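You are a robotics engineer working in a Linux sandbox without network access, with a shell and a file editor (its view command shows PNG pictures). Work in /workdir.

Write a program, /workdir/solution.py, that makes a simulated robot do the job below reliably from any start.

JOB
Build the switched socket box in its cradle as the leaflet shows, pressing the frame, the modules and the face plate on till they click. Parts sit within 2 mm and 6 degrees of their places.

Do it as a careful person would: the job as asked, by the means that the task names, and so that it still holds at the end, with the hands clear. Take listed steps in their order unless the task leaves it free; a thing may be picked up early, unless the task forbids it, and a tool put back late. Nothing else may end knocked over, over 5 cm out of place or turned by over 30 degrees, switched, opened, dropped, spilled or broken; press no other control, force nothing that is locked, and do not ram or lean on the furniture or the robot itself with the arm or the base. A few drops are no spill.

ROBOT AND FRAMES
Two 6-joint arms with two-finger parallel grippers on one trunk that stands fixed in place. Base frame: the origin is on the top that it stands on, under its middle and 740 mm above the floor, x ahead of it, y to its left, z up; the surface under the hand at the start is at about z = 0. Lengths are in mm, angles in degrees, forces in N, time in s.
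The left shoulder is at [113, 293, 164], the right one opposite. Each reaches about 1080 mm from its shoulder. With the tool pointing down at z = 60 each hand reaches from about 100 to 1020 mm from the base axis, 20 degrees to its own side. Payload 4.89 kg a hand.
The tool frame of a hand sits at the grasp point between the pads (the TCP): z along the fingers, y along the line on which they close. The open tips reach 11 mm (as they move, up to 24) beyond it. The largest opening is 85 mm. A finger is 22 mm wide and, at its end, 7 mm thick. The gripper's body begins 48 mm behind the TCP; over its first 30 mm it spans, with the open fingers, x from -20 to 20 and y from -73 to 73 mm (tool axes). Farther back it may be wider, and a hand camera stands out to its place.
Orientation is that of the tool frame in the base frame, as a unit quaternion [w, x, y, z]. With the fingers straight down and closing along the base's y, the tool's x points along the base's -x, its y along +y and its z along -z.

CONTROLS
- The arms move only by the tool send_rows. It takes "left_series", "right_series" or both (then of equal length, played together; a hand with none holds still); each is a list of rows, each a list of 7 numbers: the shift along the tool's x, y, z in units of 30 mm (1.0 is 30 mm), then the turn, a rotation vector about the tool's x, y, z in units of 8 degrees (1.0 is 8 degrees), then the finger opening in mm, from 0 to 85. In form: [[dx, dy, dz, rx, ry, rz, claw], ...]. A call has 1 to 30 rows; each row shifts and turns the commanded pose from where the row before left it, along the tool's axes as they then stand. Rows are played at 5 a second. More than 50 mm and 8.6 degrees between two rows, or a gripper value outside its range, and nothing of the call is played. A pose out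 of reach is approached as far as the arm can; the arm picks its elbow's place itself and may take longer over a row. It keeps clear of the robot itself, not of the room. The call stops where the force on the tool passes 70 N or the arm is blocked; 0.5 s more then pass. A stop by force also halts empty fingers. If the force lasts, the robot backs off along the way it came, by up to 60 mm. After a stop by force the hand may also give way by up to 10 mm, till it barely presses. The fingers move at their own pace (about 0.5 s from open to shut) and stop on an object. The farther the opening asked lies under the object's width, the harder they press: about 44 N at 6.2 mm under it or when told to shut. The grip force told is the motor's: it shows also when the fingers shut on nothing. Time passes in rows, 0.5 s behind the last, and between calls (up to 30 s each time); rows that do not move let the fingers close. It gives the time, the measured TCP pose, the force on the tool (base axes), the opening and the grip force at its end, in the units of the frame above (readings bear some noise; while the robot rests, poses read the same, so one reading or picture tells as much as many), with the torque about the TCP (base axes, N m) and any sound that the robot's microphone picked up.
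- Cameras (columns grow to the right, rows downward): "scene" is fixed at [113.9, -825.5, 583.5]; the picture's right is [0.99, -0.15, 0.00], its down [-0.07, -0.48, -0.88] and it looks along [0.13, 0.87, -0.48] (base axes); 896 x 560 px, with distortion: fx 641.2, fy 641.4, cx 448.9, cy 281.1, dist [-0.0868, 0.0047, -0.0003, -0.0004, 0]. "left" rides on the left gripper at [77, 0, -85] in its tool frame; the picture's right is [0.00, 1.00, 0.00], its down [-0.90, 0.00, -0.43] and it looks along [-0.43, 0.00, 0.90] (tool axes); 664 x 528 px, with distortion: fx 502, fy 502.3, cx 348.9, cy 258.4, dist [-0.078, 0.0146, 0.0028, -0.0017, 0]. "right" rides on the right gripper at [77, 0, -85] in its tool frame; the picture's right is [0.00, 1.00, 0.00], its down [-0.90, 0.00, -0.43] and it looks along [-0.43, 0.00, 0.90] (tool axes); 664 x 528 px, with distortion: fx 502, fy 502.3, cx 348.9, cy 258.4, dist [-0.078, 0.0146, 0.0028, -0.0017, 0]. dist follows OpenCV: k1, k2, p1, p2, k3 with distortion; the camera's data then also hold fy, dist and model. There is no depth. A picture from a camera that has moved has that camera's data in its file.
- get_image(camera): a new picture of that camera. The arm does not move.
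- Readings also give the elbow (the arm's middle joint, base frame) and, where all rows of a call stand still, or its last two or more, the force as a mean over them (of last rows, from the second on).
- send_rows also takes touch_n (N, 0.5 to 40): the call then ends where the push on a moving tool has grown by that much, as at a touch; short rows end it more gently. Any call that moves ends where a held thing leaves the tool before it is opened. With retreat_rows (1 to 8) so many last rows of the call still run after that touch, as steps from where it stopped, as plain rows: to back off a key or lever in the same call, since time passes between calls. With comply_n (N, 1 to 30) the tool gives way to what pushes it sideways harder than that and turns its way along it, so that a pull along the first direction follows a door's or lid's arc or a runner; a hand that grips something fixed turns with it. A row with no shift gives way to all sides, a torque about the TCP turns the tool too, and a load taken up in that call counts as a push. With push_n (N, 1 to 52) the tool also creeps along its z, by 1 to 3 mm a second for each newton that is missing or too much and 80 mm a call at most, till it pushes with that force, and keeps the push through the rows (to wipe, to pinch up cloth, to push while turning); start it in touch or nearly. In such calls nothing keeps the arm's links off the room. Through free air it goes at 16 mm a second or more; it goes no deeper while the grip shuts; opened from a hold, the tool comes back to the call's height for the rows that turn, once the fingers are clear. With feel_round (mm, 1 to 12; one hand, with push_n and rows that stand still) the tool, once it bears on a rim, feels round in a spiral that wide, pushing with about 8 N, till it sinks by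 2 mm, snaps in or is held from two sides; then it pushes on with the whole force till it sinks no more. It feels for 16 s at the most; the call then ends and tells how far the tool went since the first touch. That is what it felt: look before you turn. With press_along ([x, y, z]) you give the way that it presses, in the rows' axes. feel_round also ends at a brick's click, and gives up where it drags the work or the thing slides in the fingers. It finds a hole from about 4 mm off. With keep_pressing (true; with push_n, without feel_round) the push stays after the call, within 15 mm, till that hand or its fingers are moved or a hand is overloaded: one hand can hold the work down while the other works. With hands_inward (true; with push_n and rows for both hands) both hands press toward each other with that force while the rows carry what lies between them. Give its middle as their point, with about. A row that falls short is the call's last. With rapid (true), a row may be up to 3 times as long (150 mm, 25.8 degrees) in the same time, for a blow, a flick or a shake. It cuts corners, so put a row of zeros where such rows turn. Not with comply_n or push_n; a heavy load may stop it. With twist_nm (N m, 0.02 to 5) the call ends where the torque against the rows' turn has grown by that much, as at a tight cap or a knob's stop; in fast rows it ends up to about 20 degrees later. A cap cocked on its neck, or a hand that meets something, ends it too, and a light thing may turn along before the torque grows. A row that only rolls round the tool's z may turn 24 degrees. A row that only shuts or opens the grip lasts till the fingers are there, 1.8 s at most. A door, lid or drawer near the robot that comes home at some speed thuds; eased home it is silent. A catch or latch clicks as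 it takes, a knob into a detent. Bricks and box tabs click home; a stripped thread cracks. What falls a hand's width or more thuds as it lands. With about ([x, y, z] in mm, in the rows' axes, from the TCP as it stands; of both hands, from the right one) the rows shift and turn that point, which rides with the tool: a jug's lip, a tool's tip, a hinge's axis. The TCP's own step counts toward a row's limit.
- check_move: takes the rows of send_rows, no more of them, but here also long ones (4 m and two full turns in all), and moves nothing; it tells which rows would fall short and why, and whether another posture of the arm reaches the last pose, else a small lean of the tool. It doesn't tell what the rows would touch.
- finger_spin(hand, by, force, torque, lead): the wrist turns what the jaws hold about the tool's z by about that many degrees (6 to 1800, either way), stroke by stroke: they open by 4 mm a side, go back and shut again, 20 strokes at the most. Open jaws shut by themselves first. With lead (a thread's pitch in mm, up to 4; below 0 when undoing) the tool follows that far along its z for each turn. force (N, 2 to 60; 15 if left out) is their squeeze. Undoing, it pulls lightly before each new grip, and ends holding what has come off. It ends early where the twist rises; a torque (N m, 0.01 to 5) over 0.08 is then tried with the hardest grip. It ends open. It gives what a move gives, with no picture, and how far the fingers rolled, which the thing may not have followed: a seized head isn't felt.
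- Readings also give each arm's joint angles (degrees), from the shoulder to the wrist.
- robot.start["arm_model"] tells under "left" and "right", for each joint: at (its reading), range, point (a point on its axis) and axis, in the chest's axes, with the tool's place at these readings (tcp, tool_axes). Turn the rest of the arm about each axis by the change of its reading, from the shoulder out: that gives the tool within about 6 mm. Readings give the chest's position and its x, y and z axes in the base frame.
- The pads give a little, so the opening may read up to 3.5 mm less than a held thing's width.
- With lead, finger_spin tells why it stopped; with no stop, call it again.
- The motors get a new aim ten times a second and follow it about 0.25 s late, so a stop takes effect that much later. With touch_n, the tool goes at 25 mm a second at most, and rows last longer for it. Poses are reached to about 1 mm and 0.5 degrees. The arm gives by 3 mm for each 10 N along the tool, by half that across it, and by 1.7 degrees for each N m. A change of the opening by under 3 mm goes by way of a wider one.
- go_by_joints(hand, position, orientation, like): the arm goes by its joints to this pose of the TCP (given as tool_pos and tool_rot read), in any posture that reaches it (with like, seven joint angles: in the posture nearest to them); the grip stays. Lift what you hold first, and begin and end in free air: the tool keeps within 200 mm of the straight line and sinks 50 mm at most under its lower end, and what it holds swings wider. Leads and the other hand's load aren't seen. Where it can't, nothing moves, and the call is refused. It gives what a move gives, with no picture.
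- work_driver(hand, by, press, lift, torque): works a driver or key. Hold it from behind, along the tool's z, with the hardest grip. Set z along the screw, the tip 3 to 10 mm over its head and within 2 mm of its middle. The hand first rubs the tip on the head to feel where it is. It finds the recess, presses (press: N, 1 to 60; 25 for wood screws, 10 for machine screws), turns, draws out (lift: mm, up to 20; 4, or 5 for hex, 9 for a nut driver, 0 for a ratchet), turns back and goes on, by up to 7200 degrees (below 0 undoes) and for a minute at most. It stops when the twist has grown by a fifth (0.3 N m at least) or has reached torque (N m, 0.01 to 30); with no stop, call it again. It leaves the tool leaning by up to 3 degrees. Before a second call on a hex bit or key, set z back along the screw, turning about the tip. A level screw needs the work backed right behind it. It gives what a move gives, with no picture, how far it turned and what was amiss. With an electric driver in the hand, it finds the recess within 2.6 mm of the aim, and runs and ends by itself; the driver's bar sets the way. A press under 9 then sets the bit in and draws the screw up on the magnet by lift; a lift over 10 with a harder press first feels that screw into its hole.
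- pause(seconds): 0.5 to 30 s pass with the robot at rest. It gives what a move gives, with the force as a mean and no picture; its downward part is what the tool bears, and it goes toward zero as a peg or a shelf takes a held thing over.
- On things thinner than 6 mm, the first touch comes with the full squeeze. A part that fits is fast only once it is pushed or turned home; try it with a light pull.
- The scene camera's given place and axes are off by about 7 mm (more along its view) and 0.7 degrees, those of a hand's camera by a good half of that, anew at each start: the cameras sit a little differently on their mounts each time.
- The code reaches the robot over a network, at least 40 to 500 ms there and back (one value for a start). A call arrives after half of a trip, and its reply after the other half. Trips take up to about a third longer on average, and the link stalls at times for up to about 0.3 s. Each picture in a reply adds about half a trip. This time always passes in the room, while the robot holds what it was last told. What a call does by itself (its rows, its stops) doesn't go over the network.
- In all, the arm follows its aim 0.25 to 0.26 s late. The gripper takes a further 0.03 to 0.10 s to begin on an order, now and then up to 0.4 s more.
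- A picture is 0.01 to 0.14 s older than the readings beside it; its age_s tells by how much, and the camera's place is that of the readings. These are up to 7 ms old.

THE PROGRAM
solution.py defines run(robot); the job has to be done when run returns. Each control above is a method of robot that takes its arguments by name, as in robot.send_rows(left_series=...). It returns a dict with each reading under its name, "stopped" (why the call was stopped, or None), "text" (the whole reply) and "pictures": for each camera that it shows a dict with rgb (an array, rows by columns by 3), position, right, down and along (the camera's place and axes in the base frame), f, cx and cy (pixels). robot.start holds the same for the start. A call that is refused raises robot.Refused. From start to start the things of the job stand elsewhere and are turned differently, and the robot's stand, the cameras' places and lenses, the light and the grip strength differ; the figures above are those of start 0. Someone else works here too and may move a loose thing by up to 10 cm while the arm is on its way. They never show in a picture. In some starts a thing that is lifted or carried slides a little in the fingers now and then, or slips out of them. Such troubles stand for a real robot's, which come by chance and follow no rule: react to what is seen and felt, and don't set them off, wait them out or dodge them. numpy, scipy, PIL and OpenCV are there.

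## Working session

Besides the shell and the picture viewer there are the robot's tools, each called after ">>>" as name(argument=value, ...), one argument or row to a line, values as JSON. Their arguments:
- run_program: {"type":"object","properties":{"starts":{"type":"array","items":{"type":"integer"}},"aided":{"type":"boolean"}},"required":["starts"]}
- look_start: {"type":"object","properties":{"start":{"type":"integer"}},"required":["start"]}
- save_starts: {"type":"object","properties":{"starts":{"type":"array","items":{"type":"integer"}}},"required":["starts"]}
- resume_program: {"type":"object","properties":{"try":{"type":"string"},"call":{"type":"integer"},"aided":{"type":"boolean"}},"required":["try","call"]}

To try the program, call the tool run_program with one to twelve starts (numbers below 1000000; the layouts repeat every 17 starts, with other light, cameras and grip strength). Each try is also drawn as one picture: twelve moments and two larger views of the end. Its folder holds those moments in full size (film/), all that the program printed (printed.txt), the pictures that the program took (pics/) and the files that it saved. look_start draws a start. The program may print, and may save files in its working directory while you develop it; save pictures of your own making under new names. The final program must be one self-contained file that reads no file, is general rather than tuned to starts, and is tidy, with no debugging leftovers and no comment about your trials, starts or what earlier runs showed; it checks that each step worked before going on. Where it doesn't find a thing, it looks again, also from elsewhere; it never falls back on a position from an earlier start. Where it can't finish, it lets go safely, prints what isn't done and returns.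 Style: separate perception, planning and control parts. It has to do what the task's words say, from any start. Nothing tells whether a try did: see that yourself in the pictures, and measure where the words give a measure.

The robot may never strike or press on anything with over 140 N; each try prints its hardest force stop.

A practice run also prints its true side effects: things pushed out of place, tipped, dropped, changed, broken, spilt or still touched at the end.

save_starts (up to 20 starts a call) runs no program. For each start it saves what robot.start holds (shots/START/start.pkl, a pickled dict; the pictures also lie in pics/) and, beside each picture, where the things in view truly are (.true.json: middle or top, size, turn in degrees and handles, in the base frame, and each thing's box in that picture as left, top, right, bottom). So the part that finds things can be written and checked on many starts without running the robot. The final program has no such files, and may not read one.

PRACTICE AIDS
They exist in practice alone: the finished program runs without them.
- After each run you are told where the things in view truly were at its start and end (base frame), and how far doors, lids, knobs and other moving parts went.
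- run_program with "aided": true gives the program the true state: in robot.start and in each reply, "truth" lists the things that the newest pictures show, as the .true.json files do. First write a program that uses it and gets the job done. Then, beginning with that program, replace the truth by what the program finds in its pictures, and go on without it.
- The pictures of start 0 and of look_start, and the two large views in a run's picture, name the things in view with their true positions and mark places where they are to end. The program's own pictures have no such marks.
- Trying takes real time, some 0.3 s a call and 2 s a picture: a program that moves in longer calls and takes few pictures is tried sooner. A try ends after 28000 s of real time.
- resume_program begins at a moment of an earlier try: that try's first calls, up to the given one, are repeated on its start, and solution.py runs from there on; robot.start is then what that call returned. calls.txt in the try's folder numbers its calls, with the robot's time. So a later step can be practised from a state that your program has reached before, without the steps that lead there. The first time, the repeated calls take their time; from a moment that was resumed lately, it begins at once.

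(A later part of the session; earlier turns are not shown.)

>>> run_program(
  starts=[1003,1006,1013,1014,301,302,303,304,305,306,316,333],
  aided=true,
)

```text
start 1003: the program ran to its end; ended at 503 s after 336 calls; force stops 0; side effects: none; picture: runs/026_start1003/film.png
truly, at the start (base frame, mm): black cord entry middle [322.0, 173.0, 18.0], turned -129.0 degrees; black cord entry middle [453.0, 137.0, 9.0], turned -30.0 degrees; grey mounting frame middle [355.0, 265.0, 23.0], turned -90.0 degrees; outlet module middle [141.0, 143.0, 14.0], turned -153.0 degrees; red switch module middle [359.0, -88.0, 24.0], turned -8.0 degrees; red switch module middle [187.0, 182.0, 10.0], turned -56.0 degrees; outlet module middle [424.0, -44.0, 23.0], turned 52.0 degrees; face plate middle [313.0, -287.0, 8.0], turned 7.0 degrees; socket leaflet middle [600.0, 70.0, 133.0], turned -86.0 degrees; red connector middle [540.0, 530.0, 7.0], turned -179.0 degrees; red lead middle [387.0, 551.0, 3.0]; red lead plug middle [543.0, 570.0, 8.0], turned -178.0 degrees; yellow connector middle [520.0, 605.0, 7.0], turned 172.0 degrees; socket work board middle [330.0, 75.0, 10.0], turned -90.0 degrees; socket back shell middle [285.0, 75.0, 27.0], turned -90.0 degrees; yellow lead plug middle [523.0, 645.0, 8.0], turned 180.0 degrees
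truly, at the end (base frame, mm): black cord entry middle [256.0, 48.0, 30.0], turned 90.0 degrees; black cord entry middle [257.0, 104.0, 30.0], turned 90.0 degrees; grey mounting frame middle [286.0, 76.0, 43.0], turned -90.0 degrees; outlet module middle [286.0, 109.0, 42.0], turned -90.0 degrees; red switch module middle [286.0, 87.0, 43.0], turned 90.0 degrees; red switch module middle [286.0, 65.0, 43.0], turned -90.0 degrees; outlet module middle [286.0, 43.0, 42.0], turned 90.0 degrees; face plate middle [286.0, 76.0, 47.0], turned 90.0 degrees; socket back shell middle [286.0, 76.0, 27.0], turned -90.0 degrees; socket work board middle [330.0, 75.0, 10.0], turned -90.0 degrees
The socket box is built.

start 1006: the program ran to its end; ended at 582 s after 377 calls; force stops 0; side effects: none; picture: runs/026_start1006/film.png
truly, at the start (base frame, mm): green terminal block middle [191.0, -159.0, 8.0], turned 47.0 degrees; black cord entry middle [359.0, -37.0, 18.0], turned -82.0 degrees; black cord entry middle [191.0, 94.0, 9.0], turned -73.0 degrees; grey mounting frame middle [355.0, 115.0, 23.0], turned -90.0 degrees; outlet module middle [207.0, -320.0, 14.0], turned 5.0 degrees; red switch module middle [423.0, -50.0, 24.0], turned 121.0 degrees; red switch module middle [325.0, -169.0, 24.0], turned -163.0 degrees; outlet module middle [432.0, -161.0, 23.0], turned 48.0 degrees; face plate middle [415.0, -262.0, 17.0], turned 92.0 degrees; blue lead plug middle [543.0, -530.0, 8.0], turned 179.0 degrees; blue connector middle [540.0, -570.0, 7.0], turned 180.0 degrees; green lead plug middle [523.0, -610.0, 8.0], turned 180.0 degrees; blue lead middle [387.0, -550.0, 3.0]; socket leaflet middle [595.0, -42.0, 133.0], turned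 -89.0 degrees; green connector middle [520.0, -650.0, 7.0], turned 169.0 degrees; socket back shell middle [285.0, -75.0, 27.0], turned -90.0 degrees
truly, at the end (base frame, mm): black cord entry middle [256.0, -104.0, 30.0], turned 90.0 degrees; black cord entry middle [256.0, -48.0, 30.0], turned -90.0 degrees; grey mounting frame middle [285.0, -76.0, 43.0], turned -90.0 degrees; outlet module middle [286.0, -109.0, 42.0], turned 90.0 degrees; red switch module middle [286.0, -65.0, 43.0], turned -90.0 degrees; red switch module middle [286.0, -87.0, 43.0], turned 90.0 degrees; outlet module middle [286.0, -43.0, 42.0], turned 90.0 degrees; face plate middle [285.0, -76.0, 47.0], turned 90.0 degrees; socket back shell middle [285.0, -76.0, 27.0], turned -90.0 degrees; socket work board middle [330.0, -76.0, 10.0], turned -90.0 degrees; folded blue t-shirt middle [107.0, -820.0, 31.0], turned -89.0 degrees; folded blue t-shirt middle [110.0, -816.0, 10.0], turned -91.0 degrees
Setback: the switch has slipped out of the fingers.
Setback: the switch is not in its place.
The socket box is built.

start 1013: the program ran to its end; ended at 619 s after 407 calls; force stops 0; side effects: none; picture: runs/026_start1013/film.png
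truly, at the start (base frame, mm): green terminal block middle [354.0, 94.0, 7.0], turned -110.0 degrees; black cord entry middle [21.0, -112.0, 9.0], turned 152.0 degrees; black cord entry middle [122.0, 305.0, 9.0], turned -123.0 degrees; grey mounting frame middle [255.0, 165.0, 23.0], turned -90.0 degrees; outlet module middle [0.0, -220.0, 14.0], turned 94.0 degrees; red switch module middle [131.0, 94.0, 24.0], turned -161.0 degrees; red switch module middle [296.0, 19.0, 24.0], turned 170.0 degrees; face plate middle [299.0, -243.0, 17.0], turned 28.0 degrees; socket leaflet middle [511.0, -18.0, 133.0], turned -91.0 degrees; red connector middle [440.0, 430.0, 7.0], turned -179.0 degrees; red lead plug middle [443.0, 470.0, 8.0], turned -178.0 degrees; yellow connector middle [420.0, 505.0, 7.0], turned 172.0 degrees; blue lead plug middle [443.0, -480.0, 8.0], turned 179.0 degrees; red lead middle [287.0, 451.0, 3.0]; yellow lead plug middle [423.0, 545.0, 8.0], turned 180.0 degrees; blue connector middle [440.0, -520.0, 7.0], turned 180.0 degrees
truly, at the end (base frame, mm): black cord entry middle [156.0, 3.0, 30.0], turned 90.0 degrees; black cord entry middle [156.0, -53.0, 30.0], turned 90.0 degrees; grey mounting frame middle [185.0, -25.0, 43.0], turned -90.0 degrees; outlet module middle [185.0, -58.0, 42.0], turned -90.0 degrees; red switch module middle [185.0, -36.0, 43.0], turned 90.0 degrees; red switch module middle [184.0, -14.0, 43.0], turned -90.0 degrees; outlet module middle [185.0, 8.0, 42.0], turned -90.0 degrees; face plate middle [185.0, -25.0, 47.0], turned 90.0 degrees; socket back shell middle [185.0, -25.0, 27.0], turned -90.0 degrees; socket work board middle [230.0, -25.0, 10.0], turned -90.0 degrees; socket leaflet middle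 [511.0, -18.0, 133.0], turned -91.0 degrees
Setback: the cord entry has come out of its place.
The socket box is built.

start 1014: the program ran to its end; ended at 522 s after 321 calls; force stops 0; side effects: none; picture: runs/026_start1014/film.png
truly, at the start (base frame, mm): green terminal block middle [394.0, 13.0, 13.0], turned -130.0 degrees; black cord entry middle [143.0, 53.0, 9.0], turned -144.0 degrees; black cord entry middle [320.0, 20.0, 18.0], turned 109.0 degrees; grey mounting frame middle [305.0, 215.0, 23.0], turned -90.0 degrees; outlet module middle [139.0, -86.0, 10.0], turned -14.0 degrees; red switch module middle [373.0, 79.0, 24.0], turned -103.0 degrees; red switch module middle [270.0, -275.0, 15.0], turned 91.0 degrees; outlet module middle [300.0, 91.0, 23.0], turned -14.0 degrees; face plate middle [337.0, -131.0, 17.0], turned 78.0 degrees; socket leaflet middle [552.0, -41.0, 133.0], turned -86.0 degrees; blue connector middle [490.0, -470.0, 7.0], turned 180.0 degrees; blue lead plug middle [493.0, -430.0, 8.0], turned 179.0 degrees; green lead plug middle [473.0, -510.0, 8.0], turned 180.0 degrees; green connector middle [470.0, -550.0, 7.0], turned 169.0 degrees; black lead plug middle [533.0, -615.0, 8.0], turned 180.0 degrees; blue lead middle [337.0, -450.0, 3.0]
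truly, at the end (base frame, mm): black cord entry middle [207.0, -3.0, 30.0], turned -91.0 degrees; black cord entry middle [207.0, 52.0, 30.0], turned 90.0 degrees; grey mounting frame middle [236.0, 25.0, 43.0], turned -90.0 degrees; outlet module middle [236.0, -8.0, 42.0], turned -90.0 degrees; red switch module middle [236.0, 36.0, 43.0], turned -90.0 degrees; red switch module middle [236.0, 14.0, 43.0], turned -90.0 degrees; outlet module middle [236.0, 58.0, 42.0], turned 90.0 degrees; face plate middle [236.0, 25.0, 47.0], turned 90.0 degrees; socket back shell middle [236.0, 25.0, 27.0], turned -90.0 degrees; socket work board middle [280.0, 25.0, 10.0], turned -90.0 degrees; socket leaflet middle [552.0, -41.0, 133.0], turned -86.0 degrees
The socket box is built.

start 301: the program ran to its end; ended at 773 s after 413 calls; force stops 0; side effects: none; picture: runs/026_start301/film.png
truly, at the start (base frame, mm): green terminal block middle [136.0, -18.0, 8.0], turned 122.0 degrees; black cord entry middle [363.0, 46.0, 18.0], turned 94.0 degrees; black cord entry middle [292.0, 193.0, 18.0], turned -11.0 degrees; grey mounting frame middle [305.0, 115.0, 23.0], turned -90.0 degrees; outlet module middle [225.0, 19.0, 23.0], turned -142.0 degrees; red switch module middle [142.0, -241.0, 10.0], turned 179.0 degrees; red switch module middle [312.0, -97.0, 24.0], turned 119.0 degrees; outlet module middle [419.0, -65.0, 10.0], turned 25.0 degrees; face plate middle [290.0, -322.0, 17.0], turned 93.0 degrees; socket leaflet middle [555.0, -83.0, 133.0], turned -94.0 degrees; blue lead plug middle [493.0, -530.0, 8.0], turned 179.0 degrees; blue connector middle [490.0, -570.0, 7.0], turned 180.0 degrees; green lead plug middle [473.0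, -610.0, 8.0], turned 180.0 degrees; green connector middle [470.0, -650.0, 7.0], turned 169.0 degrees; black lead plug middle [533.0, -715.0, 8.0], turned 180.0 degrees; black connector middle [530.0, -755.0, 7.0], turned 169.0 degrees
truly, at the end (base frame, mm): black cord entry middle [207.0, -103.0, 30.0], turned -90.0 degrees; black cord entry middle [207.0, -47.0, 30.0], turned 90.0 degrees; grey mounting frame middle [236.0, -76.0, 43.0], turned -90.0 degrees; outlet module middle [236.0, -109.0, 42.0], turned 90.0 degrees; red switch module middle [236.0, -87.0, 43.0], turned -90.0 degrees; red switch module middle [236.0, -65.0, 43.0], turned -90.0 degrees; outlet module middle [236.0, -43.0, 42.0], turned -90.0 degrees; face plate middle [236.0, -76.0, 47.0], turned -90.0 degrees; socket back shell middle [236.0, -76.0, 27.0], turned -90.0 degrees; socket work board middle [280.0, -76.0, 10.0], turned -90.0 degrees; socket leaflet middle [555.0, -83.0, 133.0], turned -94.0 degrees
The socket box is built.

start 302: the program ran to its end; ended at 525 s after 304 calls; force stops 0; side effects: none; picture: runs/026_start302/film.png
truly, at the start (base frame, mm): green terminal block middle [369.0, 4.0, 17.0], turned -103.0 degrees; black cord entry middle [306.0, 235.0, 9.0], turned -17.0 degrees; black cord entry middle [184.0, -53.0, 9.0], turned 153.0 degrees; grey mounting frame middle [355.0, 115.0, 23.0], turned -90.0 degrees; outlet module middle [430.0, -296.0, 23.0], turned 123.0 degrees; red switch module middle [174.0, -291.0, 15.0], turned -75.0 degrees; red switch module middle [318.0, -393.0, 15.0], turned 134.0 degrees; outlet module middle [111.0, -107.0, 14.0], turned 53.0 degrees; face plate middle [393.0, -153.0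, 17.0], turned 102.0 degrees; socket back shell middle [285.0, -75.0, 27.0], turned -90.0 degrees; socket work board middle [330.0, -75.0, 10.0], turned -90.0 degrees; socket leaflet middle [607.0, -41.0, 133.0], turned -89.0 degrees; blue lead middle [387.0, -550.0, 3.0]; blue lead plug middle [543.0, -530.0, 8.0], turned 179.0 degrees; blue connector middle [540.0, -570.0, 7.0], turned 180.0 degrees; green lead plug middle [523.0, -610.0, 8.0], turned 180.0 degrees
truly, at the end (base frame, mm): grey mounting frame middle [286.0, -75.0, 43.0], turned -90.0 degrees; outlet module middle [286.0, -108.0, 42.0], turned 90.0 degrees; red switch module middle [286.0, -86.0, 43.0], turned -90.0 degrees; red switch module middle [286.0, -64.0, 43.0], turned 90.0 degrees; outlet module middle [286.0, -42.0, 42.0], turned 90.0 degrees; face plate middle [286.0, -75.0, 47.0], turned 90.0 degrees; socket back shell middle [286.0, -75.0, 27.0], turned -90.0 degrees; socket work board middle [330.0, -75.0, 10.0], turned -90.0 degrees; folded blue t-shirt middle [107.0, -820.0, 31.0], turned -89.0 degrees; folded blue t-shirt middle [110.0, -816.0, 10.0], turned -91.0 degrees
The socket box is built.

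start 303: the program ran to its end; ended at 579 s after 332 calls; force stops 0; side effects: none; picture: runs/026_start303/film.png
truly, at the start (base frame, mm): green terminal block middle [324.0, -218.0, 17.0], turned -11.0 degrees; black cord entry middle [193.0, 250.0, 9.0], turned -139.0 degrees; black cord entry middle [205.0, 336.0, 9.0], turned -7.0 degrees; grey mounting frame middle [355.0, 165.0, 23.0], turned -90.0 degrees; outlet module middle [206.0, -320.0, 14.0], turned 138.0 degrees; red switch module middle [197.0, -190.0, 15.0], turned -134.0 degrees; red switch module middle [374.0, -153.0, 24.0], turned -88.0 degrees; outlet module middle [313.0, -293.0, 23.0], turned 132.0 degrees; face plate middle [386.0, -298.0, 17.0], turned 90.0 degrees; socket leaflet middle [607.0, -66.0, 133.0], turned -94.0 degrees; socket work board middle [330.0, -25.0, 10.0], turned -90.0 degrees; blue connector middle [540.0, -520.0, 7.0], turned 180.0 degrees; blue lead plug middle [543.0, -480.0, 8.0], turned 179.0 degrees; socket back shell middle [285.0, -25.0, 27.0], turned -90.0 degrees; green lead plug middle [523.0, -560.0, 8.0], turned 180.0 degrees; green connector middle [520.0, -600.0, 7.0], turned 169.0 degrees
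truly, at the end (base frame, mm): black cord entry middle [258.0, 3.0, 30.0], turned -90.0 degrees; black cord entry middle [258.0, -53.0, 30.0], turned -90.0 degrees; grey mounting frame middle [286.0, -25.0, 43.0], turned -90.0 degrees; outlet module middle [287.0, -58.0, 42.0], turned 90.0 degrees; red switch module middle [287.0, -36.0, 43.0], turned 90.0 degrees; red switch module middle [287.0, -14.0, 43.0], turned -90.0 degrees; outlet module middle [287.0, 8.0, 42.0], turned -90.0 degrees; face plate middle [286.0, -25.0, 47.0], turned 90.0 degrees; socket back shell middle [286.0, -25.0, 27.0], turned -90.0 degrees; socket work board middle [331.0, -25.0, 10.0], turned -90.0 degrees; socket leaflet middle [607.0, -66.0, 133.0], turned -94.0 degrees
Setback: the fingers met something at the outlet.
The socket box is built.

start 304: the program ran to its end; ended at 529 s after 353 calls; force stops 0; side effects: none; picture: runs/026_start304/film.png
truly, at the start (base frame, mm): green terminal block middle [247.0, 226.0, 17.0], turned -179.0 degrees; black cord entry middle [376.0, 164.0, 18.0], turned -28.0 degrees; grey mounting frame middle [305.0, 215.0, 23.0], turned -90.0 degrees; outlet module middle [400.0, 41.0, 18.0], turned -104.0 degrees; red switch module middle [75.0, -127.0, 15.0], turned 47.0 degrees; red switch module middle [311.0, 55.0, 24.0], turned 95.0 degrees; face plate middle [374.0, -63.0, 17.0], turned -112.0 degrees; red lead plug middle [493.0, 520.0, 8.0], turned -178.0 degrees; red connector middle [490.0, 480.0, 7.0], turned -179.0 degrees; yellow connector middle [470.0, 555.0, 7.0], turned 172.0 degrees; yellow lead plug middle [473.0, 595.0, 8.0], turned 180.0 degrees; socket leaflet middle [564.0, 143.0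, 133.0], turned -89.0 degrees; red lead middle [337.0, 501.0, 3.0]; yellow lead middle [317.0, 575.0, 3.0]
truly, at the end (base frame, mm): black cord entry middle [207.0, -2.0, 30.0], turned -89.0 degrees; grey mounting frame middle [235.0, 26.0, 43.0], turned -90.0 degrees; outlet module middle [236.0, -7.0, 42.0], turned -90.0 degrees; face plate middle [235.0, 26.0, 47.0], turned -90.0 degrees; socket back shell middle [235.0, 26.0, 27.0], turned -90.0 degrees; socket work board middle [280.0, 25.0, 10.0], turned -90.0 degrees
Setback: the switch no longer lies where it was seen.
The socket box is built.

start 305: the program ran to its end; ended at 500 s after 318 calls; force stops 0; side effects: none; picture: runs/026_start305/film.png
truly, at the start (base frame, mm): green terminal block middle [137.0, -214.0, 8.0], turned -160.0 degrees; black cord entry middle [282.0, 154.0, 18.0], turned 158.0 degrees; black cord entry middle [139.0, -130.0, 9.0], turned -4.0 degrees; grey mounting frame middle [305.0, 65.0, 23.0], turned -90.0 degrees; outlet module middle [372.0, -220.0, 23.0], turned -65.0 degrees; red switch module middle [329.0, -46.0, 24.0], turned -26.0 degrees; red switch module middle [339.0, -141.0, 24.0], turned -112.0 degrees; outlet module middle [404.0, -142.0, 14.0], turned -151.0 degrees; face plate middle [346.0, -408.0, 16.0], turned -59.0 degrees; socket leaflet middle [564.0, -126.0, 133.0], turned -91.0 degrees; blue lead plug middle [493.0, -580.0, 8.0], turned 179.0 degrees; blue connector middle [490.0, -620.0, 7.0], turned 180.0 degrees; green lead plug middle [473.0, -660.0, 8.0], turned 180.0 degrees; green connector middle [470.0, -700.0, 7.0], turned 169.0 degrees; black lead plug middle [534.0, -765.0, 8.0], turned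 180.0 degrees; black connector middle [530.0, -805.0, 7.0], turned 169.0 degrees
truly, at the end (base frame, mm): black cord entry middle [206.0, -153.0, 30.0], turned 90.0 degrees; black cord entry middle [206.0, -97.0, 30.0], turned 90.0 degrees; grey mounting frame middle [235.0, -125.0, 43.0], turned -90.0 degrees; outlet module middle [235.0, -92.0, 42.0], turned -90.0 degrees; red switch module middle [235.0, -114.0, 43.0], turned 90.0 degrees; red switch module middle [235.0, -136.0, 43.0], turned -90.0 degrees; outlet module middle [235.0, -158.0, 42.0], turned 90.0 degrees; face plate middle [235.0, -125.0, 47.0], turned 90.0 degrees; folded blue t-shirt middle [57.0, -870.0, 31.0], turned -89.0 degrees; socket back shell middle [235.0, -125.0, 27.0], turned -90.0 degrees; folded blue t-shirt middle [60.0, -866.0, 10.0], turned -91.0 degrees; socket work board middle [280.0, -125.0, 10.0], turned -90.0 degrees
The socket box is built.

start 306: the program ran to its end; ended at 649 s after 376 calls; force stops 0; side effects: none; picture: runs/026_start306/film.png
truly, at the start (base frame, mm): green terminal block middle [108.0, 264.0, 8.0], turned -95.0 degrees; black cord entry middle [322.0, 173.0, 18.0], turned -129.0 degrees; black cord entry middle [453.0, 136.0, 9.0], turned -30.0 degrees; grey mounting frame middle [355.0, 265.0, 23.0], turned -90.0 degrees; outlet module middle [141.0, 143.0, 14.0], turned -153.0 degrees; red switch module middle [359.0, -88.0, 24.0], turned -9.0 degrees; red switch module middle [187.0, 182.0, 10.0], turned -56.0 degrees; outlet module middle [424.0, -44.0, 23.0], turned 52.0 degrees; face plate middle [313.0, -287.0, 8.0], turned 7.0 degrees; socket leaflet middle [600.0, 70.0, 133.0], turned -86.0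 degrees; red connector middle [540.0, 530.0, 7.0], turned -179.0 degrees; red lead plug middle [543.0, 570.0, 8.0], turned -178.0 degrees; socket work board middle [330.0, 75.0, 10.0], turned -90.0 degrees; yellow connector middle [520.0, 605.0, 7.0], turned 172.0 degrees; red lead middle [387.0, 551.0, 3.0]; socket back shell middle [285.0, 75.0, 27.0], turned -90.0 degrees
truly, at the end (base frame, mm): black cord entry middle [257.0, 46.0, 30.0], turned 90.0 degrees; black cord entry middle [257.0, 102.0, 30.0], turned 90.0 degrees; outlet module middle [286.0, 107.0, 42.0], turned -90.0 degrees; red switch module middle [286.0, 85.0, 43.0], turned 90.0 degrees; red switch module middle [286.0, 63.0, 43.0], turned -90.0 degrees; outlet module middle [286.0, 41.0, 42.0], turned 90.0 degrees; face plate middle [286.0, 74.0, 47.0], turned 90.0 degrees; socket back shell middle [286.0, 74.0, 27.0], turned -90.0 degrees; socket work board middle [331.0, 74.0, 10.0], turned -90.0 degrees
The socket box is built.

start 316: the program ran to its end; ended at 643 s after 358 calls; force stops 0; side effects: none; picture: runs/026_start316/film.png
truly, at the start (base frame, mm): green terminal block middle [354.0, 94.0, 7.0], turned -110.0 degrees; black cord entry middle [21.0, -112.0, 9.0], turned 152.0 degrees; black cord entry middle [122.0, 305.0, 9.0], turned -123.0 degrees; grey mounting frame middle [255.0, 165.0, 23.0], turned -90.0 degrees; outlet module middle [1.0, -220.0, 14.0], turned 94.0 degrees; red switch module middle [131.0, 94.0, 24.0], turned -161.0 degrees; red switch module middle [296.0, 19.0, 24.0], turned 170.0 degrees; outlet module middle [327.0, -162.0, 23.0], turned 89.0 degrees; face plate middle [299.0, -243.0, 17.0], turned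 28.0 degrees; socket leaflet middle [511.0, -18.0, 133.0], turned -91.0 degrees; blue lead plug middle [443.0, -480.0, 8.0], turned 179.0 degrees; blue connector middle [440.0, -520.0, 7.0], turned 180.0 degrees; red connector middle [440.0, 430.0, 7.0], turned -179.0 degrees; green lead plug middle [423.0, -560.0, 8.0], turned 180.0 degrees; red lead plug middle [443.0, 470.0, 8.0], turned -178.0 degrees
truly, at the end (base frame, mm): black cord entry middle [156.0, 4.0, 30.0], turned 90.0 degrees; black cord entry middle [156.0, -53.0, 30.0], turned 91.0 degrees; grey mounting frame middle [185.0, -24.0, 43.0], turned -90.0 degrees; outlet module middle [185.0, -57.0, 42.0], turned -90.0 degrees; red switch module middle [184.0, -35.0, 43.0], turned 90.0 degrees; red switch module middle [185.0, -13.0, 43.0], turned -90.0 degrees; face plate middle [185.0, -24.0, 47.0], turned 90.0 degrees; socket back shell middle [185.0, -24.0, 27.0], turned -90.0 degrees; socket work board middle [230.0, -25.0, 10.0], turned -90.0 degrees; socket leaflet middle [511.0, -18.0, 133.0], turned -91.0 degrees
The socket box is built.

start 333: the program ran to its end; ended at 581 s after 367 calls; force stops 0; side effects: none; picture: runs/026_start333/film.png
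truly, at the start (base frame, mm): green terminal block middle [354.0, 94.0, 7.0], turned -110.0 degrees; black cord entry middle [21.0, -112.0, 9.0], turned 152.0 degrees; grey mounting frame middle [255.0, 165.0, 23.0], turned -90.0 degrees; outlet module middle [0.0, -220.0, 14.0], turned 94.0 degrees; red switch module middle [131.0, 94.0, 24.0], turned -161.0 degrees; red switch module middle [296.0, 19.0, 24.0], turned 170.0 degrees; outlet module middle [327.0, -162.0, 23.0], turned 89.0 degrees; face plate middle [299.0, -243.0, 17.0], turned 28.0 degrees; socket leaflet middle [511.0, -18.0, 133.0], turned -91.0 degrees; blue lead plug middle [443.0, -480.0, 8.0], turned 179.0 degrees; blue connector middle [440.0, -520.0, 7.0], turned 180.0 degrees; green lead plug middle [423.0, -560.0, 8.0], turned 180.0 degrees; blue lead middle [287.0, -500.0, 3.0]; socket work board middle [230.0, -25.0, 10.0], turned -90.0 degrees
truly, at the end (base frame, mm): black cord entry middle [156.0, 3.0, 30.0], turned 90.0 degrees; black cord entry middle [156.0, -53.0, 30.0], turned 90.0 degrees; grey mounting frame middle [185.0, -25.0, 43.0], turned -90.0 degrees; outlet module middle [185.0, -58.0, 42.0], turned -90.0 degrees; red switch module middle [185.0, -14.0, 43.0], turned 90.0 degrees; red switch module middle [185.0, -36.0, 43.0], turned 90.0 degrees; outlet module middle [186.0, 8.0, 42.0], turned -90.0 degrees; face plate middle [185.0, -25.0, 47.0], turned 90.0 degrees; socket back shell middle [185.0, -25.0, 27.0], turned -90.0 degrees; socket work board middle [230.0, -25.0, 10.0], turned -90.0 degrees; socket leaflet middle [511.0, -18.0, 133.0], turned -91.0 degrees
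The socket box is built.
```

```bash
cd /workdir; ls; ls dev; ls -d */ | head; wc -l dev/src/*.py; cat dev/L
```

```text
dev
pics
runs
shots
solution.py
start0
L
base0.py
build.py
cal.pkl
cal0.npy
cal0.pkl
cal0.py
cal1.pkl
d1.py
d2.py
d3.py
debug.py
dims.py
dims2.py
e1.py
e2.py
e3.py
e4.py
e5.py
ev1.py
ev2.py
ev3.py
ev4.py
ev5.py
ev6.py
exp1.py
fake.py
geo0.py
lf.py
lib.py
mkres.py
mont.py
mv.py
pr1.py
probe.py
prof.py
rv.py
show1.py
show2.py
solution_025.py
src
src_013
src_017
src_020
src_023
st.py
stub.py
sub.py
t1.py
t2.py
t3.py
t4.py
t5.py
t6.py
t7.py
t8.py
tk.py
tk2.py
two.sh
v1.py
v10.py
v11.py
v12.py
v13.py
v14.py
v15.py
v2.py
v3.py
v4.py
v5.py
v6.py
v7.py
v8.py
v9.py
w1.py
w2.py
w3.py
w4.py
w5.py
x1.py
x2.py
xd.py
xd1.py
xdrop.py
xdrop2.py
xprobe.py
xres.py
dev/
pics/
runs/
shots/
start0/
   102 dev/src/00_head.py
   121 dev/src/10_shapes.py
   139 dev/src/15_parts.py
   182 dev/src/20_view.py
   402 dev/src/22_colour.py
   191 dev/src/25_bench.py
   289 dev/src/30_kin.py
   223 dev/src/35_grasp.py
    89 dev/src/40_control.py
   275 dev/src/45_hands.py
   209 dev/src/50_job.py
  2222 total
#!/bin/bash
# L run from to  (call numbers)
awk -v a=${2:-0} -v b=${3:-99999} '$1>=a && $1<=b' /workdir/runs/*$1/log.txt | sed 's/the force on the tool changed by as much as was asked; the *c*//; s/stopped in row/row/; s/ hand):/)/; s/  */ /g; s/terminal block/term/g; s/cord entry/entry/g; s/z\[-*0. -*0. -*1.\] //g; s/TRUE err/T/' | cut -c1-${W:-175}
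```

```bash
cd /workdir; ls runs | tail -30; cat dev/src/00_head.py dev/src/45_hands.py dev/src/50_job.py
```

```text
024_start226
024_start228
024_start229
024_start233
024_start235
024_start237
025_start1003
025_start1004
025_start1005
025_start1006
025_start1007
025_start1008
025_start1009
025_start1010
025_start1011
025_start1012
025_start1013
025_start1014
026_start1003
026_start1006
026_start1013
026_start1014
026_start301
026_start302
026_start303
026_start304
026_start305
026_start306
026_start316
026_start333
"""Builds the switched socket box in its cradle, step by step as the leaflet shows.

Parts of the program: frames and shapes, perception, planning, control, the job.
Lengths are in mm and angles in degrees; a pose is a 4 x 4 matrix in the robot's base frame.
"""
import heapq
import itertools
from dataclasses import dataclass, replace
from functools import cached_property, lru_cache

import cv2
import numpy as np
from scipy.spatial import ConvexHull
from scipy.spatial.distance import cdist
from scipy.spatial.transform import Rotation

# ======================================================================================
# Frames
# ======================================================================================

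UP = np.array([0.0, 0.0, 1.0])


def pose(rotation=None, position=(0.0, 0.0, 0.0)):
    matrix = np.eye(4)
    if rotation is not None:
        matrix[:3, :3] = rotation
    matrix[:3, 3] = position
    return matrix


def shift(x=0.0, y=0.0, z=0.0):
    return pose(None, (x, y, z))


def turn(axis, degrees):
    """A turn about "x", "y" or "z"."""
    cos, sin = np.cos(np.radians(degrees)), np.sin(np.radians(degrees))
    i, j = {"x": (1, 2), "y": (2, 0), "z": (0, 1)}[axis]
    matrix = np.eye(4)
    matrix[i, i], matrix[i, j], matrix[j, i], matrix[j, j] = cos, -sin, sin, cos
    return matrix


def twist(vector):
    """The pose of a shift (first three numbers) and a rotation vector in degrees (last three)."""
    return pose(cv2.Rodrigues(np.radians(np.asarray(vector[3:6], float)))[0], vector[:3])


def untwist(matrix):
    spin = (matrix[(2, 0, 1), (1, 2, 0)] - matrix[(1, 2, 0), (2, 0, 1)]) / 2
    sine, cosine = np.linalg.norm(spin), (np.trace(matrix[:3, :3]) - 1.0) / 2
    if cosine < -0.9:
        return np.concatenate([matrix[:3, 3], Rotation.from_matrix(matrix[:3, :3]).as_rotvec(degrees=True)])
    return np.concatenate([matrix[:3, 3], spin * np.degrees(np.arctan2(sine, cosine)) / max(sine, 1e-12)])


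def inverse(matrix):
    return pose(matrix[:3, :3].T, -matrix[:3, :3].T @ matrix[:3, 3])


def apply(matrix, points):
    return np.asarray(points, float) @ matrix[:3, :3].T + matrix[:3, 3]


def unit(vectors):
    return vectors / np.maximum(np.linalg.norm(vectors, axis=-1, keepdims=True), 1e-9)


def gap(first, second):
    """Distance and angle between two poses."""
    vector = untwist(inverse(first) @ second)
    return np.linalg.norm(vector[:3]), np.linalg.norm(vector[3:])


def blend(first, second, share):
    return first @ twist(untwist(inverse(first) @ second) * share)


def wrap(degrees):
    return (degrees + 180.0) % 360.0 - 180.0


def heading(vector):
    return np.degrees(np.arctan2(vector[1], vector[0]))


def angle_between(first, second):
    return np.degrees(np.arccos(np.clip(unit(first) @ unit(second), -1.0, 1.0)))


def swing(start, end):
    """The smallest rotation that takes one direction to another."""
    axis = unit(np.cross(start, end))
    return twist(np.r_[0.0, 0.0, 0.0, axis * angle_between(start, end)])


def turned_in_place(matrix, rotation):
    return pose(rotation[:3, :3] @ matrix[:3, :3], matrix[:3, 3])


TOOL_DOWN = turn("y", 180.0)


# ======================================================================================
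# Control: both hands and what they can do
# ======================================================================================

PARKED = np.array([-120.0, -5.0, 90.0, 85.0, 90.0, -30.0])
ALONG_PADS = np.array([1.0, 0.0, 1.0, 0.0, 1.0, 0.0])
SQUEEZE = 12.0
HOVER = 22.0
GUARD = {"step": 5.0, "touch_n": 6.0}


class Hands:
    """Both arms, of which one works while the other waits out of its way."""

    def __init__(self, robot):
        self.arm, self.other = Arm(robot, "left"), Arm(robot, "right")
        self.bench = Bench([arm.kinematics.foot for arm in (self.arm, self.other)])
        self.hold, self.trail = None, []

    def space(self, arm=None):
        """The space of the working arm, or that of the other one once they have changed over."""
        arm = arm or self.arm
        idle, joints = (self.other, self.other.joints) if arm is self.arm else (self.arm, PARKED)
        tool, links = idle.kinematics.forward(joints)
        spheres = np.vstack([links, hand_spheres(tool, 85.0)[::4]]) + (0.0, 0.0, 0.0, BETWEEN_ARMS)
        return Space(arm.kinematics, bench_blocks(self.bench), np.vstack([beads(TRUNK), spheres]))

    def outline(self, opening):
        """The fingers' opening and the load that a move has to leave room for."""
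        return (opening, None) if self.hold is None else (self.hold.width, load_spheres(self.hold))

    def grips(self):
        return self.hold is not None and abs(self.arm.opening - self.hold.width) < 3.6

    def check_hold(self):
        if self.hold is not None and not self.grips():
            raise Setback(f"the {self.hold.kind.name} has slipped out of the fingers")

    def travel(self, goal, opening=85.0, onward=()):
        """Takes the hand to a pose through free air, if it could go on from there through more poses; tells whether it got there."""
        arm = self.arm
        if gap(arm.aim, arm.tool)[0] > 2.5:
            arm.aim = arm.tool
        if self.hold is None:
            arm.claw = opening
        space, start = self.space(), arm.aim
        for way in (space, space.eased()):
            for path in itertools.islice(routes(way, start, goal, *self.outline(opening)), 3):
                if arm.can_follow([*path, *onward]):
                    return self.take(path)
                if onward and arm.can_follow(path):
                    return False
        return False

    def take(self, path):
        """Follows a free path; where something stops the hand, it goes back. Tells whether it got through."""
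        if self.arm.follow(path, step=45.0 if self.hold is None else 30.0):
            self.trail.append(path)
            return True
        self.check_hold()
        self.arm.go_back(path)
        return False

    def approach(self, goal, way, short, opening=85.0):
        """Takes the hand toward a pose in close quarters, at last gently along a direction, and stops short; tells if there was a way."""
        space = self.space()
        stages = [shift(*(-back * way)) @ goal for back in short + np.arange(0.0, 90.0, 8.0)]
        entry = next((stage for stage in stages if space.allows(stage, *self.outline(opening), margin=9.0)), None)
        if entry is None or not self.travel(entry, opening, [goal]):
            return False
        if not (self.arm.settle(entry, 3.0) and self.arm.settle(stages[0], 2.0, **GUARD)):
            self.check_hold()
            raise Setback("the hand met something on its way in")
        return True

    def rise(self):
        """Lifts the hand out of close quarters, or else draws it back, till the fingers have room to open."""
        arm, space = self.arm, self.space()
        outlines = [self.outline(opening) for opening in (round(arm.opening), 85.0)]
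        moves = (shift(*(distance * way)) for way in (UP, -arm.tool[:3, 2]) for distance in np.arange(0.0, 100.0, 8.0))
        clear = (move for move in moves if all(space.allows(move @ arm.tool, *outline, margin=12.0) for outline in outlines))
        move = next(clear, shift(z=60.0))
        if move[:3, 3].any() and not arm.follow([move @ arm.aim], step=10.0) and self.hold is not None:
            self.check_hold()
            raise Setback(f"the {self.hold.kind.name} did not come along")

    def draw_in(self):
        """Takes both hands up and back from wherever they start, and parks one."""
        for arm in (self.arm, self.other):
            raised = shift(z=max(390.0 - arm.aim[2, 3], 0.0)) @ arm.aim
            arm.follow([raised, drawn_in(arm.kinematics, raised)])
        self.change_over()

    def change_over(self):
        """Parks the working arm, if need be after going back the way it came, and takes the other."""
        while not self.travel(self.arm.kinematics.forward(PARKED)[0]):
            if not self.trail or gap(self.trail[-1][-1], self.arm.aim)[0] > 5.0:
                raise Setback("the arm found no way to its parking place")
            self.arm.follow(self.trail.pop()[::-1])
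        self.arm, self.other = self.other, self.arm

    def look_at(self, target, distance, leans, yaws=range(0, 360, 15)):
        """A view of a point from a distance, or None if the hand has no place for it."""
        tools = viewpoints(self.space(), self.bench.scene(), target, distance, leans, self.arm.mount, self.arm.tool, yaws)
        return self.arm.look() if any(map(self.travel, itertools.islice(tools, 5))) else None

    def look_around(self, target, distance):
        """Up to two views of a point from different sides."""
        first = self.look_at(target, distance, (30.0, 15.0, 45.0, 0.0))
        if first is None:
            return []
        yaw = heading(first.pose[:3, 2])
        second = (self.look_at(target, distance, (40.0, 25.0), yaw + np.array([-110.0, -90.0, -70.0, 70.0, 90.0, 110.0]))
                  or self.look_at(target, distance + 30.0, (45.0, 5.0), yaw + np.array([-45.0, -20.0, 0.0, 20.0, 45.0])))
        return [first] if second is None else [first, second]

    def watch_hold(self):
        """Measures how the part sits in the fingers now, and gives the view."""
        self.check_hold()
        view = self.arm.look()
        self.bench.track_hold(view, self.hold)
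        return view

    def pick(self, part, grasp):
        """Picks a part up; tells whether there was a way to it."""
        arm, around = self.arm, grasp.pose @ shift(y=grasp.aside)
        goal = part.pose @ around
        if not self.approach(goal, goal[:3, 2], APPROACH, grasp.gape):
            return False
        part.inspected = False
        if not self.bench.track_part(arm.look(), part):
            raise Setback(f"the {part.kind.name} no longer lies where it was seen")
        goal = part.pose @ around
        if not (arm.settle(goal @ shift(z=-APPROACH), 1.2, **GUARD) and arm.settle(goal, 0.7, **GUARD)):
            if gap(arm.tool, goal)[0] > 2.0:
                raise Setback(f"the fingers met something at the {part.kind.name}")
            arm.lift(1.0)
        miss = twist(untwist(inverse(arm.tool) @ goal) * ALONG_PADS)
        arm.set_claw(grasp.width - SQUEEZE)
        if abs(arm.opening - grasp.width) > 3.0:
            arm.set_claw(grasp.gape)
            raise Setback(f"the fingers did not close on the {part.kind.name}")
        self.hold = Hold(part.kind, miss @ inverse(grasp.pose) @ turn("z", grasp.flip), grasp.width)
        self.bench.forget(part)
        self.rise()
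        self.watch_hold()
        return True

    def slide(self, part, path):
        """Presses the shut finger tips on a part and slides it along a path; tells whether there was a way to it."""
        arm = self.arm
        if not self.approach(path[0], -UP, APPROACH, 0.0):
            return False
        part.inspected = False
        if not arm.settle(shift(z=5.0) @ path[0], 0.7, **GUARD) or arm.lift(-9.0, step=1.5, touch_n=3.0):
            part.failures += 1
            raise Setback(f"the {part.kind.name} does not lie as it was seen")
        arm.follow([stage @ inverse(path[0]) @ arm.aim for stage in path], push_n=5.0)
        part.pose, arm.aim = path[-1] @ inverse(path[0]) @ part.pose, arm.tool
        self.rise()
        return True

    def let_go(self, clearance):
        """Opens the fingers by a clearance and lifts them away."""
        self.arm.set_claw(self.hold.width + clearance)
        self.hold = None
        self.rise()

    def lay_down(self, rest):
        """Lays the held part on a free spot in one of its ways of lying."""
        arm, hold = self.arm, self.hold
        spots = free_spots(self.bench, hold.kind, (arm.tool @ hold.pose)[:3, 3])
        for place in itertools.islice(resting_places(self.space(), spots, hold, rest, arm.tool), 12):
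            if self.approach(place @ inverse(hold.pose), -UP, 12.0):
                self.watch_hold()
                arm.lift(-20.0, step=1.5, touch_n=3.0)
                self.bench.note(Sighting(hold.kind, place, 0.5, 0.5, 1.0, 0.0))
                return self.let_go(2 * RELEASE_GAP)
        raise Setback(f"there is no place to lay the {hold.kind.name}")

    def over_seat(self, step, height):
        """The tool's pose with the held part at a height over a step's seat."""
        return self.bench.seat(step) @ shift(z=height) @ inverse(self.hold.pose)

    def height_over_seat(self, step):
        return self.arm.tool[2, 3] - self.over_seat(step, 0.0)[2, 3]

    def line_up(self, step, height):
        """Brings the held part to a height over its seat and corrects by sight till it stands there."""
        arm = self.arm
        for _ in range(3):
            free = arm.settle(self.over_seat(step, height), 1.0, **GUARD)
            if not free:
                self.check_hold()
                arm.lift(4.0)
            self.watch_box()
            if free and gap(self.over_seat(step, height), arm.tool)[0] < 2.0:
                break
        if not arm.settle(self.over_seat(step, height), **GUARD):
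            self.check_hold()
            raise Setback(f"something is in the way of the {self.hold.kind.name}")

    def watch_box(self):
        """Measures both the held part and the box under it."""
        view = self.watch_hold()
        if not self.bench.track_shell(view, [(self.hold.kind.shape, view.tool @ self.hold.pose)]):
            self.bench.located = False
            raise Setback("the box no longer stands where it was")

    def insert(self, step):
        """Puts the held part into a step's seat and presses it on; tells whether it clicked."""
        arm, kind, snaps = self.arm, self.hold.kind, self.arm.snaps

        def entered():
            return arm.snaps > snaps or self.height_over_seat(step) < kind.entered

        if not self.approach(self.over_seat(step, 0.0), -UP, kind.lead_in + HOVER):
            raise Setback(f"there is no way to the box with the {kind.name}")
        self.bench.begun.add(step)
        self.watch_box()
        for attempt in range(4):
            self.line_up(step, kind.lead_in + 3.5)
            arm.lift(-kind.lead_in - 8.0, step=2.0, touch_n=5.0)
            if attempt and not entered():
                self.check_hold()
                arm.feel_for_opening()
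            if entered():
                break
            self.check_hold()
            arm.lift(kind.lead_in + 3.5 - self.height_over_seat(step), step=4.0)
        else:
            raise Setback(f"the {kind.name} does not go into its place")
        if kind.snaps and self.grips():
            arm.lift(-7.0 - self.height_over_seat(step), step=1.5, touch_n=16.0)
        self.let_go(RELEASE_GAP)
        return arm.snaps > snaps

    def press(self, step):
        """Presses a part that lies in its place home with the finger tips; tells whether it clicked or went all the way."""
        arm, kind, snaps = self.arm, LEAFLET_STEPS[step][0], self.arm.snaps
        for goal in pressing_poses(self.space(), step, self.bench.seat(step), arm.tool):
            if self.approach(goal, -UP, kind.lead_in + 6.0, kind.press_opening):
                arm.settle(shift(z=kind.lead_in + 6.0) @ goal, 0.8, **GUARD)
                touched = not arm.go(shift(z=-12.0) @ goal, step=1.5, touch_n=26.0 if kind.snaps else 8.0)
                home = arm.snaps > snaps or touched and abs(arm.tool[2, 3] - goal[2, 3]) < 1.2
                if arm.opening > kind.press_opening + 2.5:
                    arm.set_claw(arm.opening + RELEASE_GAP)
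                self.rise()
                return home
        raise Setback(f"there is no way to press on the {kind.name}")

    def come_free(self):
        """Gets the hand empty and into free air, whatever went before; gives the spot over which a part was lost, if one was."""
        lost = None
        if self.hold is not None and not self.grips():
            lost = apply(self.arm.tool @ self.hold.pose, self.hold.kind.shape.middle) * (1.0, 1.0, 0.0)
            self.bench.miss(self.hold.kind, lost)
            self.hold = None
        self.rise()
        if self.hold is not None:
            placed = self.watch_hold().tool @ self.hold.pose
            self.lay_down(min(self.hold.kind.ways_to_lie, key=lambda rest: angle_between(rest[2, :3], placed[2, :3])))
        return lost

    def withdraw(self):
        """Sets down what may still be held, right where it is, and takes the hand away from the work."""
        if self.grips():
            self.arm.lift(-self.arm.tool[2, 3], step=5.0, touch_n=3.0)
            self.let_go(RELEASE_GAP)
        self.hold = None
        self.rise()
        if not self.travel(drawn_in(self.arm.kinematics, shift(z=300.0 - self.arm.aim[2, 3]) @ self.arm.aim)):
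            self.arm.lift(max(200.0 - self.arm.aim[2, 3], 0.0))


# ======================================================================================
# The job
# ======================================================================================

CLOSE = 190.0
OVERVIEW = [((x, y, 0.0), 430.0) for x, ys in ((370.0, (0.0, 280.0)), (140.0, (280.0, 0.0, -280.0)), (370.0, (-280.0,))) for y in ys]
COMBING = [((x, side * y, 0.0), 310.0) for x, side in ((440.0, 1.0), (250.0, -1.0), (60.0, 1.0)) for y in np.arange(-450.0, 451.0, 180.0)]
CALIBRATION_VIEWS = [(0.0, 25.0), (0.0, 0.0), (75.0, 25.0), (75.0, 45.0), (-75.0, 25.0), (-75.0, 45.0)]
SETBACKS_PER_STEP = 12
VAIN_SEARCHES = 4


class Job:
    """Works through the leaflet's steps. After a setback it takes the work up again where it stands."""

    def __init__(self, robot):
        self.hands = Hands(robot)
        self.bench = self.hands.bench
        self.started = self.inside_checked = False
        self.missed, self.vain_searches = [], 0

    def next_step(self):
        return next((step for step in range(len(LEAFLET_STEPS)) if step not in self.bench.done), None)

    def proceed(self):
        if not self.started:
            self.hands.draw_in()
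            self.started = True
        lost = self.hands.come_free()
        if lost is not None and self.next_step() not in self.bench.begun:
            self.seek(self.bench.take_in, [(lost, 300.0)])
            if LEAFLET_STEPS[self.next_step()][0] in self.bench.fallen:
                self.bench.begun.add(self.next_step())
        if not self.bench.located:
            self.get_bearings()
        self.calibrate_once()
        while (step := self.next_step()) is not None:
            if step in self.bench.begun:
                self.secure(step)
                continue
            if LEAFLET_STEPS[step][0] is FRAME and not self.inside_checked:
                self.check_inner_parts(step)
            self.fetch(step)
            if self.hands.insert(step):
                self.bench.done.add(step)

    def seek(self, find, spots):
        """Looks at one spot after the other till a view shows what is sought."""
        for target, distance in spots:
            view = self.hands.look_at(target, distance, (10.0, 25.0), (0.0,)) or self.hands.look_at(target, distance, (10.0, 25.0, 40.0))
            if view is not None and (found := find(view)) is not None:
                return found
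        return None

    def get_bearings(self):
        """Finds the leaflet, the shell and the loose parts."""
        bench = self.bench
        if bench.leaflet is None:
            bench.leaflet = self.seek(find_leaflet, [((440.0, y, 0.0), 480.0) for y in (0.0, 180.0, -180.0)])
        shell = self.seek(lambda view: find_box(view, bench.box), [((280.0, 0.0, 0.0), 380.0)] + OVERVIEW)
        if shell is None:
            raise Setback("the back shell is not to be seen")
        bench.shell, bench.board_turn = shell, None
        views = self.calibrate([shell, shell @ turn("z", 180.0)])
        bench.board_turn, bench.located = board_turn(views, bench.shell), True
        self.seek(bench.take_in, OVERVIEW)

    def calibrate(self, candidates):
        """Finds the shell's exact pose and the working camera's place on its mount from views all round it."""
        arm, bench = self.hands.arm, self.bench
        target = apply(candidates[0], SHELL.shape.middle)
        views = [self.hands.look_at(target, 205.0, (lean,), (yaw, yaw - 15.0, yaw + 15.0)) for yaw, lean in CALIBRATION_VIEWS]
        views = [view for view in views if view is not None]
        surveyed = survey_box(views, bench.box, candidates, bench.surroundings(), arm.mount)
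        if surveyed is None:
            raise Setback("the back shell could not be measured")
        (arm.mount, bench.shell), arm.calibrated = surveyed, True
        return views

    def calibrate_once(self):
        if not self.hands.arm.calibrated:
            self.calibrate([self.bench.shell])

    def change_over(self):
        self.hands.change_over()
        self.calibrate_once()

    def inspect(self, part):
        """Takes a close look at a part, with the other hand if need be."""
        distance = CLOSE + 0.5 * part.kind.shape.half[0]
        views = self.hands.look_around(part.middle, distance)
        if not views:
            self.change_over()
            views = self.hands.look_around(part.middle, distance) or self.hands.look_around(part.middle, distance + 100.0)
        self.bench.examine(views, part)

    def locate(self, kind):
        """A part of a kind, or a lying module that may be one, as it is seen from close by."""
        bench = self.bench
        for _ in range(10):
            spots = [(hint, 300.0) for hint in bench.hints[:-4:-1]] + [(bench.shell[:3, 3], 230.0)] + OVERVIEW + COMBING
            part = bench.likeliest(kind) or self.seek(lambda view: bench.take_in(view) or bench.likeliest(kind), spots)
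            if part is None:
                self.vain_searches += 1
                bench.dismissed.clear()
                bench.miss(kind, bench.shell[:3, 3])
                self.change_over()
                break
            if part.inspected:
                return part
            self.inspect(part)
        raise Setback(f"no {kind.name} is to be found")

    def fetch(self, step):
        """Gets a step's part into a hand, after turning it upright or moving it to a free spot if it has to be."""
        hands, kind = self.hands, LEAFLET_STEPS[step][0]
        for _ in range(8):
            part = self.locate(kind)
            if part.kind is kind and part.tilt < 42.0:
                if self.pick(part, lambda arm: fitting_grasps(hands.space(arm), part, step, self.bench.seat(step), arm.tool)):
                    return
            grasp = self.pick(part, lambda arm: rolling_grasps(hands.space(arm), self.bench, part))
            if grasp is not None:
                hands.lay_down(grasp.rest)
            elif not self.slide(part):
                part.inspected, part.failures, self.missed = False, part.failures + 1, []
                raise Setback(f"there is no way to take hold of the {part.kind.name}")
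        raise Setback(f"the {kind.name} does not come to stand upright")

    def pick(self, part, grasps_of):
        """Picks a part up by the first grasp that either hand can get to and that has not failed before; gives that grasp, or None."""
        for arm in (self.hands.arm, self.hands.other):
            untried = (grasp for grasp in grasps_of(arm)
                       if not any(by is arm and max(gap(tool, part.pose @ grasp.pose)) < 5.0 for by, tool in self.missed))
            for grasp in itertools.islice(untried, 8):
                if arm is not self.hands.arm:
                    self.change_over()
                self.missed.append((arm, part.pose @ grasp.pose))
                if self.hands.pick(part, grasp):
                    self.missed = []
                    return grasp
        return None

    def slide(self, part):
        """Slides a part with either hand to where there is room to take hold of it; tells whether there was a way."""
        for arm in (self.hands.arm, self.hands.other):
            for path in sliding_paths(self.hands.space(arm), part):
                if arm is not self.hands.arm:
                    self.change_over()
                if self.hands.slide(part, path):
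                    return True
        return False

    def box_views(self, step):
        views = self.hands.look_around(apply(self.bench.seat(step), LEAFLET_STEPS[step][0].shape.middle), CLOSE)
        if not views:
            raise Setback("there is no place from which to look at the box")
        self.bench.located = any(self.bench.track_shell(view) for view in reversed(views))
        if not self.bench.located:
            raise Setback("the box no longer stands where it was")
        return views

    def secure(self, step):
        """Looks whether a step's part lies in its place and presses it home if it is not yet. If it is not, it counts as loose."""
        bench, kind = self.bench, LEAFLET_STEPS[step][0]
        views = self.box_views(step)
        state, seen = bench.state_of(views, step)
        if state == ENTERED or state == SEATED and kind.snaps:
            home = self.hands.press(step)
            views = self.box_views(step)
            state, seen = (SEATED, None) if home and kind.snaps else bench.state_of(views, step)
            if state == SEATED and kind.snaps and not home:
                raise Setback(f"the {kind.name} has not clicked")
        if state == SEATED:
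            bench.done.add(step)
            return
        bench.begun.discard(step)
        bench.miss(kind, bench.seat(step)[:3, 3])
        for view in views:
            bench.take_in(view)
        if seen.colours > 0.1 and seen.edges > CLEAR_EDGES:
            bench.note(replace(seen, inspected=True))
        raise Setback(f"the {kind.name} is not in its place")

    def check_inner_parts(self, step):
        """Checks the parts that the frame is to cover; those that have come out of place count as not done."""
        views = self.box_views(step)
        self.bench.done -= {earlier for earlier in range(step) if self.bench.state_of(views, earlier)[0] != SEATED}
        if self.next_step() != step:
            raise Setback(f"the {LEAFLET_STEPS[self.next_step()][0].name} has come out of its place")
        self.inside_checked = True


def run(robot):
    job, setbacks = Job(robot), [0] * len(LEAFLET_STEPS)
    while (step := job.next_step()) is not None and setbacks[step] < SETBACKS_PER_STEP and job.vain_searches < VAIN_SEARCHES:
        try:
            job.proceed()
        except (Setback, robot.Refused) as setback:
            print(f"Setback: {setback}.")
            setbacks[job.next_step() or 0] += 1
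    try:
        job.hands.withdraw()
    except (Setback, robot.Refused) as setback:
        print(f"The hand is not clear: {setback}.")
    missing = [kind.name for step, (kind, _) in enumerate(LEAFLET_STEPS) if step not in job.bench.done]
    print("Not fitted: " + ", ".join(missing) + "." if missing else "The socket box is built.")
```

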